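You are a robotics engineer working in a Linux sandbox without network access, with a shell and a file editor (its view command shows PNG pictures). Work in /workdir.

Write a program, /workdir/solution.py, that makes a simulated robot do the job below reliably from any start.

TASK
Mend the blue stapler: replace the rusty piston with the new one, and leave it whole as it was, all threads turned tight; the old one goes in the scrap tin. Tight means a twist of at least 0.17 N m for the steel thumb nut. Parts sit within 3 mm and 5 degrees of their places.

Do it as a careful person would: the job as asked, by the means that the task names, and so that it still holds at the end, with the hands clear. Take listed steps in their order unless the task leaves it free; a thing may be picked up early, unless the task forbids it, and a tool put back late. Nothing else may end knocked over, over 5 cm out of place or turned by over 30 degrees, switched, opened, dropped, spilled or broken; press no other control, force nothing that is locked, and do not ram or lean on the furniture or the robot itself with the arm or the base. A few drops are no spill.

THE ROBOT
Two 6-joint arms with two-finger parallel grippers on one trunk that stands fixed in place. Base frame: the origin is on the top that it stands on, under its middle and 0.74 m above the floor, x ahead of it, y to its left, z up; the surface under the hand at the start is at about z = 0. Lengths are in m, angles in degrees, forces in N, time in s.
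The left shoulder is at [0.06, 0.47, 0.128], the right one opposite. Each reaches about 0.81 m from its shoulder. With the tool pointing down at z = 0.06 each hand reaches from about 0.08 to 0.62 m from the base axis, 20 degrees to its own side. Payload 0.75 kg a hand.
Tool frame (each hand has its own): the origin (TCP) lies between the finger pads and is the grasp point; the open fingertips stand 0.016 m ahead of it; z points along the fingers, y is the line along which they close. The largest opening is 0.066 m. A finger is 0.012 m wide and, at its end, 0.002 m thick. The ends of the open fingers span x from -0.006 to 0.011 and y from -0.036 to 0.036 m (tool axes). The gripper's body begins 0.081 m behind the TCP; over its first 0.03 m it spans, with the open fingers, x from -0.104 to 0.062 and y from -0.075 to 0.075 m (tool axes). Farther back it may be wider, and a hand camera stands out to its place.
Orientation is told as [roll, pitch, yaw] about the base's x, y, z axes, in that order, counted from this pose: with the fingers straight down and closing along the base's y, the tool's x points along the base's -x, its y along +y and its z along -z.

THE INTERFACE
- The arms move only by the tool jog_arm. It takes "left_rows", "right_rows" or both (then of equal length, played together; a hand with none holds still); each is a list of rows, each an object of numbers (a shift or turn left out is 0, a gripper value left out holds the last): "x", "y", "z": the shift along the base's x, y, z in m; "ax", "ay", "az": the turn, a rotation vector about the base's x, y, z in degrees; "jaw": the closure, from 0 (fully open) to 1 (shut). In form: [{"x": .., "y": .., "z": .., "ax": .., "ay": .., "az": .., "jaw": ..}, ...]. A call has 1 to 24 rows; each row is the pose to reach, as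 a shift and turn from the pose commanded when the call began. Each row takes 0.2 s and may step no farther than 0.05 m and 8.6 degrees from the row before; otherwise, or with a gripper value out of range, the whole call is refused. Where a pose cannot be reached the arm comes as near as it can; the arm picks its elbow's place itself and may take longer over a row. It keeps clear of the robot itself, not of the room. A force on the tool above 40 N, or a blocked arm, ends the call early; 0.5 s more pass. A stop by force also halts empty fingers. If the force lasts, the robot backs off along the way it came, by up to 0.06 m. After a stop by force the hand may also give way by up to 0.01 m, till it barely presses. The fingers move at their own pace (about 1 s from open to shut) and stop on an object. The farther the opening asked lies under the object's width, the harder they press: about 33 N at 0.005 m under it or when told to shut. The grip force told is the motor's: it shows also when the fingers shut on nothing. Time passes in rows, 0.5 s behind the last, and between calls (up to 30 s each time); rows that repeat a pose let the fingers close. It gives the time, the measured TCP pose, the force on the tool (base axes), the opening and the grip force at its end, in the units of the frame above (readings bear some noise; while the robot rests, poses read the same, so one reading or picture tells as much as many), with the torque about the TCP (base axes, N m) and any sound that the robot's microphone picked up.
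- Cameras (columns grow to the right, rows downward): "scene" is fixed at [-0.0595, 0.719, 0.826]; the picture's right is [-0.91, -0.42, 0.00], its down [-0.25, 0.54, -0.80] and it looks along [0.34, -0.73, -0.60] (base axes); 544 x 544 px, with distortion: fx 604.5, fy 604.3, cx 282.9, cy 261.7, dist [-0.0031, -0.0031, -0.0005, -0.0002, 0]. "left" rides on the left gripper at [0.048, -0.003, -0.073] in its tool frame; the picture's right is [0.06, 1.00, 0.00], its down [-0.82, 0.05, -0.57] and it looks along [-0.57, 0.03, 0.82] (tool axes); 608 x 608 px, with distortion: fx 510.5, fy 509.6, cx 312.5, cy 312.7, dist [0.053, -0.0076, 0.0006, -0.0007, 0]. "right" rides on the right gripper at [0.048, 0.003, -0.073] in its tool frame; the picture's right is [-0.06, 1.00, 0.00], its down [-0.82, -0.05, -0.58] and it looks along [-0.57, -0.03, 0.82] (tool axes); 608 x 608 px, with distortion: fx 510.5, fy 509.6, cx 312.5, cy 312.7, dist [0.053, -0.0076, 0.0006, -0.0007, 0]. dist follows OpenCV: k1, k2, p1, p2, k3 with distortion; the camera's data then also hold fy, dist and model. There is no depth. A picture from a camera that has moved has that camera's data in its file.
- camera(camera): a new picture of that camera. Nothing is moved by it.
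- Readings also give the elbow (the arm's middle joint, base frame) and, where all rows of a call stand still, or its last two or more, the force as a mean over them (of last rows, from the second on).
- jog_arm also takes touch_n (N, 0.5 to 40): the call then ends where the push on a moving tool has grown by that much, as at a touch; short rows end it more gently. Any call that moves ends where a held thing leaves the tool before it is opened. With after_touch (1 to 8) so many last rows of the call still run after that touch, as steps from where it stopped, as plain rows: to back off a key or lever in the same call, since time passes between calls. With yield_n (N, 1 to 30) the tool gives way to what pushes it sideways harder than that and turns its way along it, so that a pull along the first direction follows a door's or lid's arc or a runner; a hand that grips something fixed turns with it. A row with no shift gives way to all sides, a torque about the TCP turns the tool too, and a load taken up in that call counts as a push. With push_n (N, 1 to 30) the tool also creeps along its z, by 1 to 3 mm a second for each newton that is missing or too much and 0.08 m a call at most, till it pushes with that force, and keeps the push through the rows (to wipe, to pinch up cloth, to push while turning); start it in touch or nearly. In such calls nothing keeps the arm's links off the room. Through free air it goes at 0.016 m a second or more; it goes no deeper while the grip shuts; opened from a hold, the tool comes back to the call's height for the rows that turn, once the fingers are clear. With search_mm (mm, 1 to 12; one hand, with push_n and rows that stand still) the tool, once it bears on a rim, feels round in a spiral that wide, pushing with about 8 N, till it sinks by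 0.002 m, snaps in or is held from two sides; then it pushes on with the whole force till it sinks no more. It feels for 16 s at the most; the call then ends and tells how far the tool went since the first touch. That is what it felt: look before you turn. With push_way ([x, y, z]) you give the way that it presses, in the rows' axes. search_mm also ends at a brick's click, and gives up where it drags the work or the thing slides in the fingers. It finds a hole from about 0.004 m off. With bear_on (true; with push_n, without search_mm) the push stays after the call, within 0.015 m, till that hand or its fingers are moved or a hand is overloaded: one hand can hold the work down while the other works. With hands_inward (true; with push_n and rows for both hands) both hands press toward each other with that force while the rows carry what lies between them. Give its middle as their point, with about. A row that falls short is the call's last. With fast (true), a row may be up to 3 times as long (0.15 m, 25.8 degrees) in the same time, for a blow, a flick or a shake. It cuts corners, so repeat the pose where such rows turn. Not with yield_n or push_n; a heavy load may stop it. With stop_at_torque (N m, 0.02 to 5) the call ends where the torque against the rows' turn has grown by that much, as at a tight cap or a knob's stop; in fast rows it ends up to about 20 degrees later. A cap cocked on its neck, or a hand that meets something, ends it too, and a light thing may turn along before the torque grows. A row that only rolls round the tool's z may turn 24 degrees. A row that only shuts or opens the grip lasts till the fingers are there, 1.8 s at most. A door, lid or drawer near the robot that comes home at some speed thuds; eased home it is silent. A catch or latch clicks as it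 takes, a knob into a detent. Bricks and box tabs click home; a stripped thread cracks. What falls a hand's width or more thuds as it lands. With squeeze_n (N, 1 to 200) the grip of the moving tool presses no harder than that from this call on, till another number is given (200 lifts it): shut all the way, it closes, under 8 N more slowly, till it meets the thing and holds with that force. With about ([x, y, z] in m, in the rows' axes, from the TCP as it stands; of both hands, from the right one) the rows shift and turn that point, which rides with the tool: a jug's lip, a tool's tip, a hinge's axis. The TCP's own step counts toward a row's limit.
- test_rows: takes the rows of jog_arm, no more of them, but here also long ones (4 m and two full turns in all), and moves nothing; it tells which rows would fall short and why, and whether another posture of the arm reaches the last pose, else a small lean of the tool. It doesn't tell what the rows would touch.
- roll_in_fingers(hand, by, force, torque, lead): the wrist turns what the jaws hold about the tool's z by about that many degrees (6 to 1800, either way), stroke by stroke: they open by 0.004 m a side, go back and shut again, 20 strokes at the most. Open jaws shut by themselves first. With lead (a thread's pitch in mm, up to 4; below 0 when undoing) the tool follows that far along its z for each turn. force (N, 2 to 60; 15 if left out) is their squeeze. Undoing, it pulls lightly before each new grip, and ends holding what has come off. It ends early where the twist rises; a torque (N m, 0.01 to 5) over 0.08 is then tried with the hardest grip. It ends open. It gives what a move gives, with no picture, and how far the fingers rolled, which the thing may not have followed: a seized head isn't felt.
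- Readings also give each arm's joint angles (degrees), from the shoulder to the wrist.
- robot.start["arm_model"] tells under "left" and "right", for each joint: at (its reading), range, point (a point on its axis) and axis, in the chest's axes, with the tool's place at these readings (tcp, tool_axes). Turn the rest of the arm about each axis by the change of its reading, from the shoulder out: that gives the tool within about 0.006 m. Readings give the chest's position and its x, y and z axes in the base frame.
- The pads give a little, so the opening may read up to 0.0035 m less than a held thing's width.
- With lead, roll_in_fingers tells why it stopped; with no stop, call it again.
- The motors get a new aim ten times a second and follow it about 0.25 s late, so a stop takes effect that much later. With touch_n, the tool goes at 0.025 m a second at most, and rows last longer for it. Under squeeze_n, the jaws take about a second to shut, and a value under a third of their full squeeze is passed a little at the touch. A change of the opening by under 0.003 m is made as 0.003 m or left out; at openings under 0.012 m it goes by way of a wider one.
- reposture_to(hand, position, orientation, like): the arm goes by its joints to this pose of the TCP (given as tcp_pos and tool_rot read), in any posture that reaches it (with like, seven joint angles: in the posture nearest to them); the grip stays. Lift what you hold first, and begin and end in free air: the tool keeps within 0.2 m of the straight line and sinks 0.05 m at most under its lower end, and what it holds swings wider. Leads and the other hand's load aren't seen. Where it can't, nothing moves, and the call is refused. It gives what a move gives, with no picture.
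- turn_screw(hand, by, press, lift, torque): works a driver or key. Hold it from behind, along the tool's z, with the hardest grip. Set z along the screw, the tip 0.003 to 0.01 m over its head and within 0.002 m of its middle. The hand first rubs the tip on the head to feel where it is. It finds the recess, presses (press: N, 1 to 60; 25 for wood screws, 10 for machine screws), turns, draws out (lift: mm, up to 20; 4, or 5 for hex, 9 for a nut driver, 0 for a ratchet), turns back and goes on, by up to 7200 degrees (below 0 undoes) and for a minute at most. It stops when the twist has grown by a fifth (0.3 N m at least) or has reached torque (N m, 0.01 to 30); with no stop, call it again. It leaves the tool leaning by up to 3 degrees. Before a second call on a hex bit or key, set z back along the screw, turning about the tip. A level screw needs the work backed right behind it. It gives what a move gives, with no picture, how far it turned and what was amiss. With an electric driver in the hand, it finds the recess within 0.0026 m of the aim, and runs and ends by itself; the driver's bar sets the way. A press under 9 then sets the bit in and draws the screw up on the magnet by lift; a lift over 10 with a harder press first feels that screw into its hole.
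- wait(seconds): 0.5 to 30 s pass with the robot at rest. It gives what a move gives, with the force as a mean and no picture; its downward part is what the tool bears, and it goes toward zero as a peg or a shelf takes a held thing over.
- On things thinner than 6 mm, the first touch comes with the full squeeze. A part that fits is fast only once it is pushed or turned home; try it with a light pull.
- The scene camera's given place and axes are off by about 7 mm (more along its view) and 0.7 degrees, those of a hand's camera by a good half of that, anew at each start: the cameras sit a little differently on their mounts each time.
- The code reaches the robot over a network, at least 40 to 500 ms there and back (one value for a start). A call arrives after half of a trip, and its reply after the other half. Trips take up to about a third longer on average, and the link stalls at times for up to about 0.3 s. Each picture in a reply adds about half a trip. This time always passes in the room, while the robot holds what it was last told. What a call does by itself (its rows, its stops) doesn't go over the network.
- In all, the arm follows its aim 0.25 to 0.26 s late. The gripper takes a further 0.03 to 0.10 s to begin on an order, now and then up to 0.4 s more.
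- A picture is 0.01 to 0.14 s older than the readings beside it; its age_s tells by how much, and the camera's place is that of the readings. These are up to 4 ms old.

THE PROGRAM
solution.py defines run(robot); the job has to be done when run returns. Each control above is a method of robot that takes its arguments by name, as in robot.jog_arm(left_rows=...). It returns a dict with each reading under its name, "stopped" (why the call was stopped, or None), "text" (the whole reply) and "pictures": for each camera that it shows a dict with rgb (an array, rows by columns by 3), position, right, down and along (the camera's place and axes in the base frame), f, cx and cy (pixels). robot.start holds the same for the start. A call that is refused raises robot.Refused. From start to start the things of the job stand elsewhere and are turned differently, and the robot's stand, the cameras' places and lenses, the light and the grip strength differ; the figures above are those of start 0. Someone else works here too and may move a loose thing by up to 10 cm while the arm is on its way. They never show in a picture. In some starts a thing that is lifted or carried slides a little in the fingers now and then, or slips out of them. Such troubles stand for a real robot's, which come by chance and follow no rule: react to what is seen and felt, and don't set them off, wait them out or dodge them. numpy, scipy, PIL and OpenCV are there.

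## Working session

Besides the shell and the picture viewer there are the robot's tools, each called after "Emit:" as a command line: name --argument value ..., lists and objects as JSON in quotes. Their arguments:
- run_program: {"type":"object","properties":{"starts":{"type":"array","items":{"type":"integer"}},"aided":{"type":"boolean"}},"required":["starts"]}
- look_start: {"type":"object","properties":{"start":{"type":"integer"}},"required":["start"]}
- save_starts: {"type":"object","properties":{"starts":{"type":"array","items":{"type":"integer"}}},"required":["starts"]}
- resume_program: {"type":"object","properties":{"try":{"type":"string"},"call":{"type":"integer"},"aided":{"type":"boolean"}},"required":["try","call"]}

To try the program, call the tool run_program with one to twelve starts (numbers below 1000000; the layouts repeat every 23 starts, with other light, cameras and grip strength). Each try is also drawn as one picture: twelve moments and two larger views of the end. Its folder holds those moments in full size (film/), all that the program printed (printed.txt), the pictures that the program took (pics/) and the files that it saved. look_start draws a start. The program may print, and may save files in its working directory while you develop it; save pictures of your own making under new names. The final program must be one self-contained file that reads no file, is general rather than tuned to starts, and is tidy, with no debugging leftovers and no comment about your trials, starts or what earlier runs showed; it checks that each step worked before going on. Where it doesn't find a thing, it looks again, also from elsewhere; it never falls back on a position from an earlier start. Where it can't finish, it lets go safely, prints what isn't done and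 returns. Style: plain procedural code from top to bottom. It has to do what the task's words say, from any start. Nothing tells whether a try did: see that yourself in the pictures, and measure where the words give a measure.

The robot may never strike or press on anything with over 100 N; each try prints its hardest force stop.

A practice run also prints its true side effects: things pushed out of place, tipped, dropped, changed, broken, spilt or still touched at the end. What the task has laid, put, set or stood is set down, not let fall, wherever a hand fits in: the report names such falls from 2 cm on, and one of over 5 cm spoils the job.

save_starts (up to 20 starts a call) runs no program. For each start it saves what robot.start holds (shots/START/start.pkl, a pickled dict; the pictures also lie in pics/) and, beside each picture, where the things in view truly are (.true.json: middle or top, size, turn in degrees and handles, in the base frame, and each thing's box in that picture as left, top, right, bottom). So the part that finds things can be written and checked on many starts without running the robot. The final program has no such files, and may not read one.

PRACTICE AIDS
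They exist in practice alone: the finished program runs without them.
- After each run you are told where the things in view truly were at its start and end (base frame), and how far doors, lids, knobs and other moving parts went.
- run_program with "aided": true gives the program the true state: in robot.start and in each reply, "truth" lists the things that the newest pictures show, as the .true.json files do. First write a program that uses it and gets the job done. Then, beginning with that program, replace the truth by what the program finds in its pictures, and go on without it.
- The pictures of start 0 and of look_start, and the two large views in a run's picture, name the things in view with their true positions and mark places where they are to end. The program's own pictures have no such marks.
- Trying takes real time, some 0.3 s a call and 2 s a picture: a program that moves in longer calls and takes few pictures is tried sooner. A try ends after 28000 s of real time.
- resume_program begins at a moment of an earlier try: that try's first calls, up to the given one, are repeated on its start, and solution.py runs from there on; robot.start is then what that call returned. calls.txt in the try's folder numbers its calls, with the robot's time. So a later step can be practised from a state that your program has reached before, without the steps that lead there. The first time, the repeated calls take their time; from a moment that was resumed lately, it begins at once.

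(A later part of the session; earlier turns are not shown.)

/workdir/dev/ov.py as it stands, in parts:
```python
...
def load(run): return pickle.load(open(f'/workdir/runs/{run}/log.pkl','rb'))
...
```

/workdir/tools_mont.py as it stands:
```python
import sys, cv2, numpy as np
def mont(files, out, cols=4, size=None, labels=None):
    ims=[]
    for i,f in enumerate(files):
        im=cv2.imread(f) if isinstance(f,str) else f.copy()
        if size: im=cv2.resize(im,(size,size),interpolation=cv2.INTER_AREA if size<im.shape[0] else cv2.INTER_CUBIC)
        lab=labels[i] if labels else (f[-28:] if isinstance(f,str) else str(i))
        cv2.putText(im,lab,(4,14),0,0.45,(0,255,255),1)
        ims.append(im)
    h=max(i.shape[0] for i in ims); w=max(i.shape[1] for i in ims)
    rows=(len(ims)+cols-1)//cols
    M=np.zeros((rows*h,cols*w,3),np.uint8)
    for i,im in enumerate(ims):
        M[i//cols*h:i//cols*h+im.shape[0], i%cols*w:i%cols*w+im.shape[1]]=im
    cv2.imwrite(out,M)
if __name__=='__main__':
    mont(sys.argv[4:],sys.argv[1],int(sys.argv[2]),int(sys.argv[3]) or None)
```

View /workdir/tmp/search109.png

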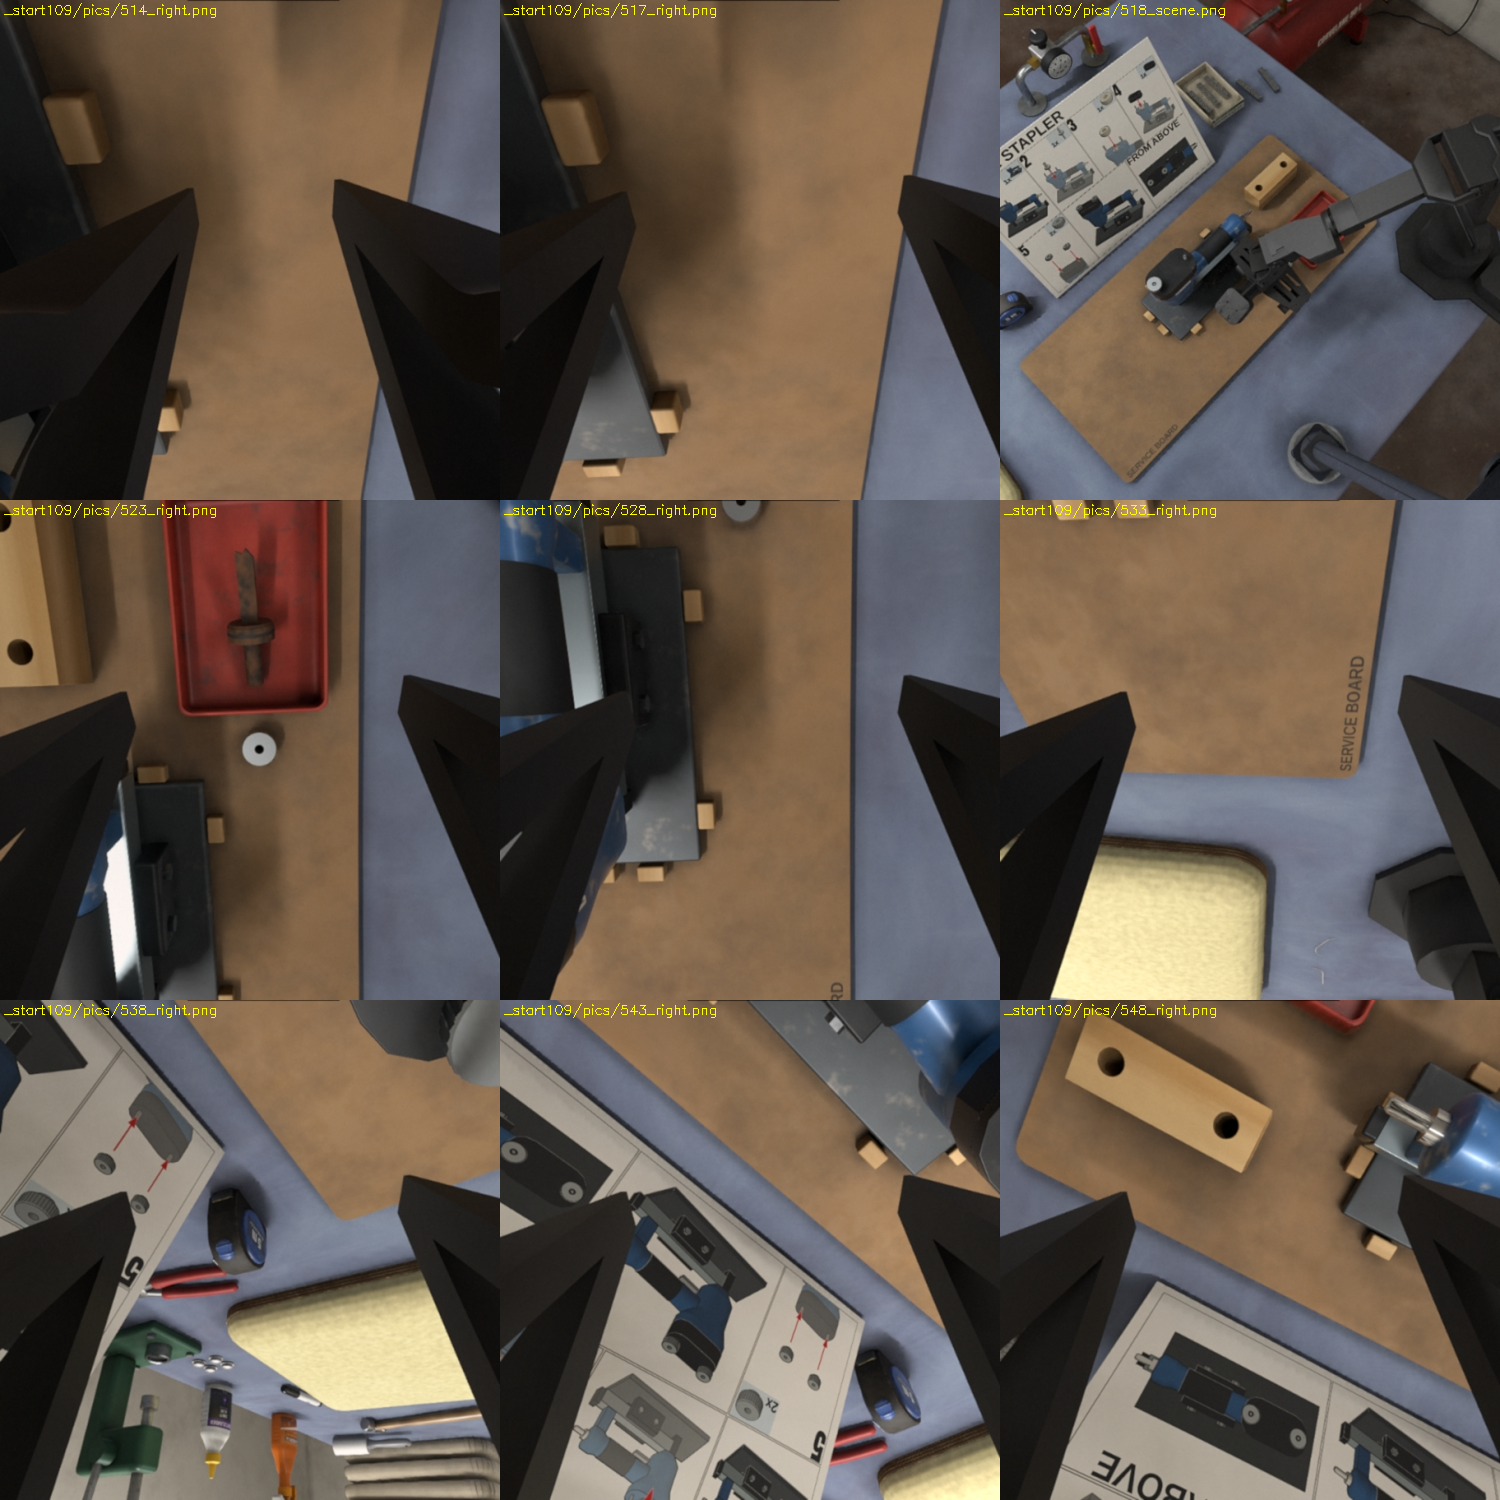

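```bash
cd /workdir; tail -3 runs/026_start109/calls.txt | cut -c1-200; wc -l runs/026_start109/calls.txt; head -8 runs/026_start109/calls.txt | cut -c1-200; for s in 101 102 103 104 105 106 107 108 109 110 111 112; do echo "== $s"; python3 - <<E
import re
for l in open('runs/026_start$s/printed.txt'):
    if ' held ' in l:
        m=re.findall(r'\(array\(\[([^\]]*)\]\), np.float64\(([\d.]+)\), (\d+)\)',l)
        if not m: print(l[:200]); continue
        n=[float(x) for x in m[-1][0].split(',')]
        if len(m)>1 or max(abs(n[0]),abs(n[2]))>1.5 or abs(n[4])>3 or float(m[-1][1])<0.7: print(l.split('[')[0],[(x[0].replace(' ',''),x[1]) for x in m], l.split(')]')[-1][:70].strip())
    if 'FAILED' in l: print(l.strip()[:120])
E
done
```

```text
496 719.9 s jog_arm
497 721.0 s wait
498 721.2 s camera
498 runs/026_start109/calls.txt
1 1.9 s reposture_to
2 3.0 s wait
3 3.4 s camera
4 5.7 s jog_arm
5 6.9 s wait
6 7.0 s camera
7 10.2 s jog_arm
8 11.4 s wait
== 101
#163 t244   fit board:1.00/5 stapl:1.00/4 FAILED play [-1.1 -1.2 -0.4] proud 0.0 0.0 0.1
#168 t250   fit board:1.00/11 stapl:1.00/5 FAILED play [-1.1 -1.2 -0.4] proud 0.0 0.0 0.1
#346 t467   fit  FAILED play [-0.5 -0.4  0.1] proud 0.4 -0.6 0.3
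#353 t475   fit board:1.00/5 stapl:1.00/3 FAILED play [-0.5 -0.4  0.1] proud 0.4 -0.6 0.3
== 102
#156 t297    held far nut  [('0.1,-0.5,-2.7,0.1,-0.2,-0.1', '1.0')] foot [ -0.4  33.5 207.3] tilt [-0.2 -0.3] yaw -28.9 w 23.8 F [-3.0, -
#161 t306   fit board:1.00/10 stapl:0.50/4 FAILED play [-0.2 -0.8  0.1] proud -0.0 0.0 0.0
#161 t306   held far nut  [('1.3,-0.1,8.1,0.3,1.2,-0.1', '0.98')] foot [-118.7  -69.4   26.8] tilt [-0.3  0.8] yaw -0.1 w 23.6 F [0.5,
#229 t420   fit board:1.00/12 FAILED play [-0.3 -0.3  0.1] proud
#279 t502   fit board:1.00/12 stapl:1.00/6 FAILED play [-0.2 -0.1  0.1] proud 0.3
#283 t509   fit board:1.00/15 stapl:1.00/5 FAILED play [-0.2 -0.1  0.1] proud 0.3
#342 t602   fit board:1.00/8 FAILED play [-0.2 -0.1  0. ] proud 0.0 -0.4 -0.0
#346 t609   fit board:1.00/11 stapl:0.67/3 FAILED play [-0.2 -0.1  0. ] proud 0.0 -0.4 -0.0
#450 t789   fit board:0.91/11 FAILED play [-0.1 -0.3  0.2] proud 0.0 -0.4 -0.1 0.1
== 103
#82 t122   fit board:0.93/14 stapl:0.50/2 FAILED play [-0.2 -0.2  0.1] proud -0.0 0.0 0.0 0.0
#157 t235    held far nut  [('-0.1,-0.3,-3.2,0.1,-0.7,-0.', '1.0')] foot [  0.3  34.  205. ] tilt [-0.3 -0.5] yaw -28.5 w 23.8 F [1.2, 3.
#162 t241   fit board:1.00/5 stapl:0.67/3 FAILED play [-1.2 -0.9 -0.3] proud -0.0 0.0 0.0
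#167 t247   fit board:1.00/13 stapl:0.50/4 FAILED play [-1.2 -0.9 -0.3] proud -0.0 0.0 0.0
#239 t336   fit board:0.94/17 FAILED play [-0.8 -0.4 -0.1] proud
#320 t434   fit board:1.00/20 FAILED play [-0.7 -0.3  0.1] proud 0.1 -0.4
#356 t474   fit board:1.00/8 FAILED play [-0.8 -0.3  0.1] proud 0.1 -0.4 0.4
#365 t484   fit  FAILED play [-0.8 -0.3  0.1] proud 0.1 -0.4 0.4
#468 t626   fit board:1.00/8 stapl:0.00/1 FAILED play [-0.9 -0.4  0.3] proud 0.1 -0.4 0.1 0.1
#475 t634   fit board:1.00/13 stapl:1.00/1 FAILED play [-0.9 -0.4  0.3] proud 0.1 -0.4 0.1 0.1
== 104
#167 t250   fit board:0.56/10 stapl:1.00/6 FAILED play [-0.2 -0.8  0. ] proud 0.0 0.0 0.0
#236 t338   held old piston  [('-0.2,-0.,1.5,-0.5,-4.6,0.1', '0.78')] foot [ -93.3 -319.3   79.9] tilt [-0.4 29.2] yaw -0.2 w 10.4 F [-0.4,
#285 t400   fit board:1.00/12 stapl:1.00/8 FAILED play [-0.1 -0.1  0. ] proud 0.3
#313 t433   fit board:0.95/20 FAILED play [-0.1 -0.2 -0. ] proud -0.0 -0.4
#338 t463   fit board:1.00/11 FAILED play [-0.2 -0.1 -0. ] proud -0.0 -0.4 0.0
#342 t468   fit board:1.00/9 stapl:1.00/4 FAILED play [-0.2 -0.1 -0. ] proud -0.0 -0.4 0.0
#460 t623   fit board:0.82/16 FAILED play [-0.6 -0.8  0.9] proud -0.0 -0.4 -0.1 0.0
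== 105
#232 t419   fit board:1.00/9 FAILED play [-1.   1.  -0.6] proud
#232 t419   held old piston  [('0.8,-0.,0.6,0.6,-4.2,-0.2', '0.82')] foot [ -89.8 -327.8   82.1] tilt [-1.1 34.1] yaw 1.4 w 10.2 F [0.3, 0
#340 t589   fit board:1.00/17 FAILED play [-0.7  1.  -0.4] proud -0.0 -0.6 -0.0
#449 t778   fit board:0.93/14 FAILED play [-0.1  0.4  0.3] proud -0.0 -0.6 -0.1 0.5
== 106
#160 t297   fit board:1.00/7 stapl:0.89/9 FAILED play [-0.5 -0.8  0.1] proud -0.0 0.0 0.0
#280 t492   fit board:1.00/13 stapl:1.00/7 FAILED play [-0.5 -0.1  0.2] proud 0.4
#287 t502   fit board:1.00/12 stapl:1.00/6 FAILED play [-0.5 -0.1  0.2] proud 0.4
#309 t537   fit board:0.94/18 FAILED play [-0.5 -0.3  0.1] proud 0.0 -0.6
#340 t585   fit board:1.00/10 stapl:0.75/4 FAILED play [-0.5 -0.2  0.1] proud 0.0 -0.6 0.3
#348 t596   fit board:1.00/7 stapl:1.00/7 FAILED play [-0.5 -0.2  0.1] proud 0.0 -0.6 0.3
#458 t778   fit board:1.00/15 stapl:0.33/3 FAILED play [-0.4 -0.2  0.2] proud 0.0 -0.6 0.1 0.2
== 107
#153 t283    held far nut  [('-1.1,0.1,-3.,0.1,-0.7,-0.', '1.0')] foot [  0.4  35.3 208. ] tilt [-0.4 -0.7] yaw -28.7 w 24.1 F [-3.0, -
#157 t290   fit board:1.00/7 stapl:0.67/9 FAILED play [-2.  -1.1  0.2] proud -0.0 -0.0 0.1
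#157 t290   held far nut  [('0.2,-0.,-1.,0.,-6.1,-0.', '1.0')] foot [-118.   -66.4   37.1] tilt [-0.3 -6.6] yaw 0.0 w 23.8 F [-0.7,
#162 t298   fit board:1.00/9 stapl:0.62/8 FAILED play [-2.  -1.1  0.2] proud -0.0 -0.0 0.1
#274 t475   fit board:1.00/12 stapl:1.00/7 FAILED play [-1.4 -0.1  0.4] proud 0.5
   ! 312 jog_arm 534.5 ['stopped in row 6 (right hand): the held thing left the tool; the commanded pose is now the measured one']

== 108
#152 t258   fit board:0.83/6 stapl:1.00/8 FAILED play [-0.3 -0.7 -0. ] proud -0.0 0.0 0.0
#224 t360   held old piston  [('0.3,-0.,-0.2,0.3,-3.1,-0.', '0.82')] foot [ -92.4 -317.2   77.9] tilt [-0.8 28.2] yaw 0.3 w 10.5 F [0.1, 0
#303 t470   fit board:0.95/20 FAILED play [-0.2 -0.2 -0. ] proud -0.0 -0.5
#336 t514   fit board:1.00/13 stapl:1.00/2 FAILED play [-0.3 -0.1  0. ] proud -0.0 -0.5 0.2
#347 t528   fit board:1.00/6 stapl:0.80/5 FAILED play [-0.3 -0.1  0. ] proud -0.0 -0.5 0.2
#481 t723   fit board:0.94/17 stapl:1.00/1 FAILED play [0.3 0.5 0.3] proud -0.0 -0.5 -0.1 0.6
== 109
#156 t253    held far nut  [('-0.6,-0.5,-3.,-0.,-0.5,0.', '1.0')] foot [  0.4  33.9 205.7] tilt [-0.3 -0.4] yaw -32.7 w 24.0 F [-3.5, -
#356 t519   fit board:1.00/12 stapl:1.00/7 FAILED play [-1.4 -0.5  0.2] proud 0.3 -0.6 0.1
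== 110
#157 t302   fit board:1.00/8 stapl:1.00/4 FAILED play [-1.3 -0.8 -0.4] proud -0.0 0.0 0.0
#181 t341   held cover  [('-0.1,-0.,7.2,0.1,0.8,0.2', '1.0')] foot [-119.8   19.2   24.9] tilt [-0.   0.8] yaw -0.0 w 51.8 F [-1.0,
#226 t419   fit board:1.00/14 FAILED play [-0.8 -0.4  0. ] proud
#305 t547   fit board:1.00/18 FAILED play [-0.7 -0.4  0.1] proud -0.1 -0.6
#339 t600   fit board:1.00/14 FAILED play [-0.6 -0.4  0.1] proud -0.1 -0.6 0.1
#347 t612   fit board:1.00/8 stapl:1.00/3 FAILED play [-0.6 -0.4  0.1] proud -0.1 -0.6 0.1
#488 t841   fit board:1.00/11 FAILED play [1.2 0.4 0.8] proud -0.1 -0.6 -0.0 0.5
== 111
#157 t272   fit board:0.75/6 stapl:1.00/6 FAILED play [-1.  -1.1  0.3] proud 0.0 -0.0 0.0
#226 t371   held old piston  [('0.4,-0.1,4.1,0.1,0.2,-0.', '0.88')] foot [ -0.3   0.  162.3] tilt [0.1 0.3] yaw -0.1 w 10.5 F [-3.6, -6.3
#231 t380   held old piston  [('0.4,-0.,5.9,-0.,-2.7,-0.', '0.85')] foot [ -94.8 -322.9   72.6] tilt [ 0. 29.] yaw -0.2 w 10.5 F [-0.1, 1
#284 t456   held valve  [('-0.9,0.4,1.6,0.1,-1.1,0.', '0.83')] foot [-119.4 -169.    32.8] tilt [-0.2 -1.7] yaw -0.5 w 37.0 F [0.4,
#325 t513   held cover  [('-0.6,-0.,2.3,0.1,0.3,0.1', '0.99')] foot [ -0.7   2.3 199.8] tilt [-0.1  0.2] yaw -0.1 w 51.8 F [1.2, 2.0
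#346 t542   fit board:1.00/9 FAILED play [-1.  -0.4  0.2] proud 0.5 -0.5 0.4
#351 t550   fit board:1.00/5 stapl:0.80/5 FAILED play [-1.  -0.4  0.2] proud 0.5 -0.5 0.4
#467 t734   fit board:0.94/16 FAILED play [-0.2 -0.1  0.6] proud 0.5 -0.5 -0.1 0.5
== 112
#156 t257   fit board:1.00/13 stapl:1.00/5 FAILED play [-0.9 -1.3  0.2] proud -0.0 0.0 0.0
#173 t280   held cover  [('0.5,-0.2,-4.3,0.1,-0.5,0.1', '1.0')] foot [ -0.7  -0.  210. ] tilt [-0.2 -0.8] yaw -0.1 w 51.7 F [-4.3, -6
#340 t506   fit board:1.00/14 FAILED play [-0.9 -0.6  0.1] proud -0.1 -0.4 0.1
#346 t513   fit board:1.00/10 stapl:0.75/4 FAILED play [-0.9 -0.6  0.1] proud -0.1 -0.4 0.1
```

```bash
cd /workdir; grep -n -B14 -A3 'left the tool' runs/026_start107/printed.txt | cut -c1-220; grep -n -B14 -A3 'left the tool' runs/025_start13/printed.txt | cut -c1-220; python3 - <<'E'
import pickle
for run,n in (('026_start107',312),('025_start13',442)):
    C=pickle.load(open(f'runs/{run}/calls.pkl','rb'))
    for c in C:
        if n-6<=c['n']<=n+1:
            r=c['r']; print(c['n'],c['name'],r.get('clock'),r.get('right_tcp_pos'),r.get('right_width'),len(c['kw'].get('right_rows',[])),[l for l in r['text'].split('\n') if 'sound' in l or 'stopped' in l or 'heard' in l], r.get('stopped'))
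E
```

```text
260-#301 t517   fit board:1.00/45 stapl:1.00/10 OK play [-1.2 -0.2  0.4] proud 0.2 -0.5
261-#301 t517   lying cover True [-0.   0.  -0.   0.2] [1.] [96.] [199.1  -9.   12. ]
262-#304 t521   fit board:1.00/28 stapl:0.00/2 OK play [-1.2 -0.2  0.4] proud 0.2 -0.5
263-#304 t521   lying cover True [0.  0.  0.  0.3] [1.] [109.] [199.1  -9.   12. ]
264-#307 t526   settled in 3 err [-0.4 -0.6  0.6] give [-0.  -1.3 -0.3  0.  -0.1 -0. ]
265-#307 t526  < come_to cover  tips [-119.1   23.4   20.6] lean [-0.1 -0.2] w 66.0 F [0.3, -0.3, 1.3]
266-#307 t526  > lift cover
267-#308 t528   shut cover 25  tips [-119.1   23.    20.5] lean [-0.1 -0.3] w 51.8 F [-0.2, -3.1, -0.6]
268-#309 t530   moved foot [-119.4   20.3   23.8] tilt [0.4 1.1] yaw -0.4 w 51.8 F [0.6, -0.2, -5.8]
269-#311 t531   fit board:1.00/30 stapl:0.00/3 OK play [-1.2 -0.2  0.4] proud 0.2 -0.5
270-#311 t531   held cover [(array([ 0.7,  0.4, -0.4,  0. , -0.2, -0.1]), np.float64(1.0), 104)] foot [-119.5   20.1   25.3] tilt [0.2 0.8] yaw -0.3 w 51.8 F [0.2, -0.2, -5.2]
271-    T stapler head cover [0.199, -0.011, 0.037] -90.0 1 [0.09, 0.052, 0.024]
272-#311 t531  < lift cover True foot [-119.5   20.1   25.3] tilt [0.2 0.8] yaw -0.3 w 51.8 F [0.2, -0.2, -5.2]
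273-#311 t531  > put_in cover
274:   ! 312 jog_arm 534.5 ['stopped in row 6 (right hand): the held thing left the tool; the commanded pose is now the measured one']
275-#312 t534  ASTRAY the cover slipped out of the fingers tips [-119.3   22.9  189.6] lean [-0.8 -2. ] w 10.6 F [-1.1, -1.6, -0.6]
276-Traceback (most recent call last):
277-  File "solution.py", line 6, in go
372-#431 t601   lying near nut True [-0.1  0.1 -0.   0. ] [1.] [51.] [ 249.3 -146.    12. ]
373-#434 t604   fit  FAILED play [-1.  -1.   0.3] proud 0.1 -0.5 -0.1 0.0
374-#434 t604   lying near nut True [ 0.2 -0.1 -0.   0.1] [1.] [62.] [ 249.5 -146.    12. ]
375-#437 t607   settled in 3 err [-0.7  0.6  1.4] give [ 0.  -1.1 -0.   0.  -0.2  0. ]
376-#437 t607  < come_to near nut  tips [-118.  -114.7   17.9] lean [-0.1  0.3] w 33.6 F [0.5, 0.5, 1.7]
377-#437 t607  > lift near nut
378-#438 t608   shut near nut 20  tips [-117.4 -115.5   16.6] lean [-0.   0.1] w 24.0 F [1.4, 0.3, 4.6]
379-#439 t610   moved foot [-118.6 -118.7   31.6] tilt [0.2 0.3] yaw -0.2 w 24.0 F [0.3, 0.8, -1.9]
380-#441 t612   fit board:1.00/14 stapl:1.00/2 FAILED play [-1.  -1.   0.3] proud 0.1 -0.5 -0.1 0.0
381-#441 t612   held near nut [(array([0. , 0. , 0.1, 0.1, 0.1, 0. ]), np.float64(1.0), 61)] foot [-118.4 -118.4   32. ] tilt [0.1 0.2] yaw -0.2 w 24.0 F [-0.1, 1.4, -2.5]
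382-    T steel thumb nut [0.368, 0.003, 0.188] 59.0 0 [0.025, 0.025, 0.014]
383-    T steel thumb nut [0.251, -0.15, 0.039] 92.0 0 [0.025, 0.025, 0.014]
384-#441 t612  < lift near nut True foot [-118.4 -118.4   32. ] tilt [0.1 0.2] yaw -0.2 w 24.0 F [-0.1, 1.4, -2.5]
385-#441 t612  > put_in near nut
386:   ! 442 jog_arm 613.6 ['stopped in row 5 (right hand): the held thing left the tool; the commanded pose is now the measured one']
387-Traceback (most recent call last):
388-  File "/workdir/dev/common.py", line 53, in guarded
389-    try: f()
306 jog_arm 524.5 [0.1984, -0.0039, 0.0395] 0.066 2 [] None
307 jog_arm 525.7 [0.198, -0.0052, 0.037] 0.066 2 [] None
308 jog_arm 527.6 [0.198, -0.0056, 0.0369] 0.0518 2 [] None
309 jog_arm 529.9 [0.1974, -0.0073, 0.0486] 0.0518 7 [] None
310 wait 531.3 [0.1974, -0.0068, 0.0495] 0.0518 0 [] None
311 camera None None None 0 [] None
312 jog_arm 534.5 [0.1978, -0.0048, 0.2056] 0.0106 7 ['stopped in row 6 (right hand): the held thing left the tool; the commanded pose is now the measured one'] stopped in row 6 (right hand): the held thing left the tool; the commanded pose is now the measured one
313 jog_arm 536.4 [0.1979, -0.0048, 0.2055] 0.066 1 [] None
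436 jog_arm 606.1 [0.2517, -0.1437, 0.0362] 0.0336 2 [] None
437 jog_arm 607.1 [0.2521, -0.1444, 0.0338] 0.0336 2 [] None
438 jog_arm 608.5 [0.2527, -0.1451, 0.0325] 0.024 2 [] None
439 jog_arm 610.5 [0.2518, -0.147, 0.0521] 0.024 7 [] None
440 wait 611.5 [0.252, -0.1467, 0.0526] 0.024 0 [] None
441 camera None None None 0 [] None
442 jog_arm 613.6 [0.2513, -0.148, 0.1617] 0.0 8 ['stopped in row 5 (right hand): the held thing left the tool; the commanded pose is now the measured one'] stopped in row 5 (right hand): the held thing left the tool; the commanded pose is now the measured one
```

```bash
cd /workdir; ls runs/025_start13/pics | tail -6; python3 - <<'E'
import glob
from tools_mont import mont
f=sorted(glob.glob(f'runs/025_start13/pics/*.png'))[-3:]+sorted(glob.glob(f'runs/026_start107/pics/*.png'))[-8:-2]
mont(f,f'tmp/a.png',3,500)
E
python3 - <<'E'
import pickle
s=pickle.load(open('/workdir/shots/0/start.pkl','rb'))
print(s['arm_model']['right'])
E
```

```text
480_right.json
480_right.png
483_right.json
483_right.png
490_right.json
490_right.png
{'at': [36.08, -7.59, 0.0, 69.93, 0.06, 118.15, 36.02], 'range': [[-175.0, 175.0], [-104.0, 70.0], [0.0, 0.0], [2.0, 178.0], [-175.0, 175.0], [-105.0, 126.0], [-175.0, 175.0]], 'point': [[0.06, -0.47, -0.048], [0.06, -0.47, 0.0], [0.06, -0.47, 0.0], [0.0757, -0.4586, 0.3053], [0.2189, -0.3542, 0.3981], [0.2905, -0.3021, 0.4445], [0.2897, -0.3025, 0.3398]], 'axis': [[0.0, 0.0, 1.0], [-0.5889, 0.8082, 0.0], [0.0, 0.0, 0.0], [-0.5889, 0.8082, 0.0], [0.7159, 0.5216, 0.4642], [-0.5892, 0.808, 0.0009], [-0.0075, -0.0044, -1.0]], 'slides': [False, False, False, False, False, False, False], 'tcp': [0.289, -0.303, 0.2448], 'tool_axes': [[-1.0, -0.0007, 0.0067], [-0.0007, 1.0, -0.0044], [-0.0067, -0.0044, -1.0]]}
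```

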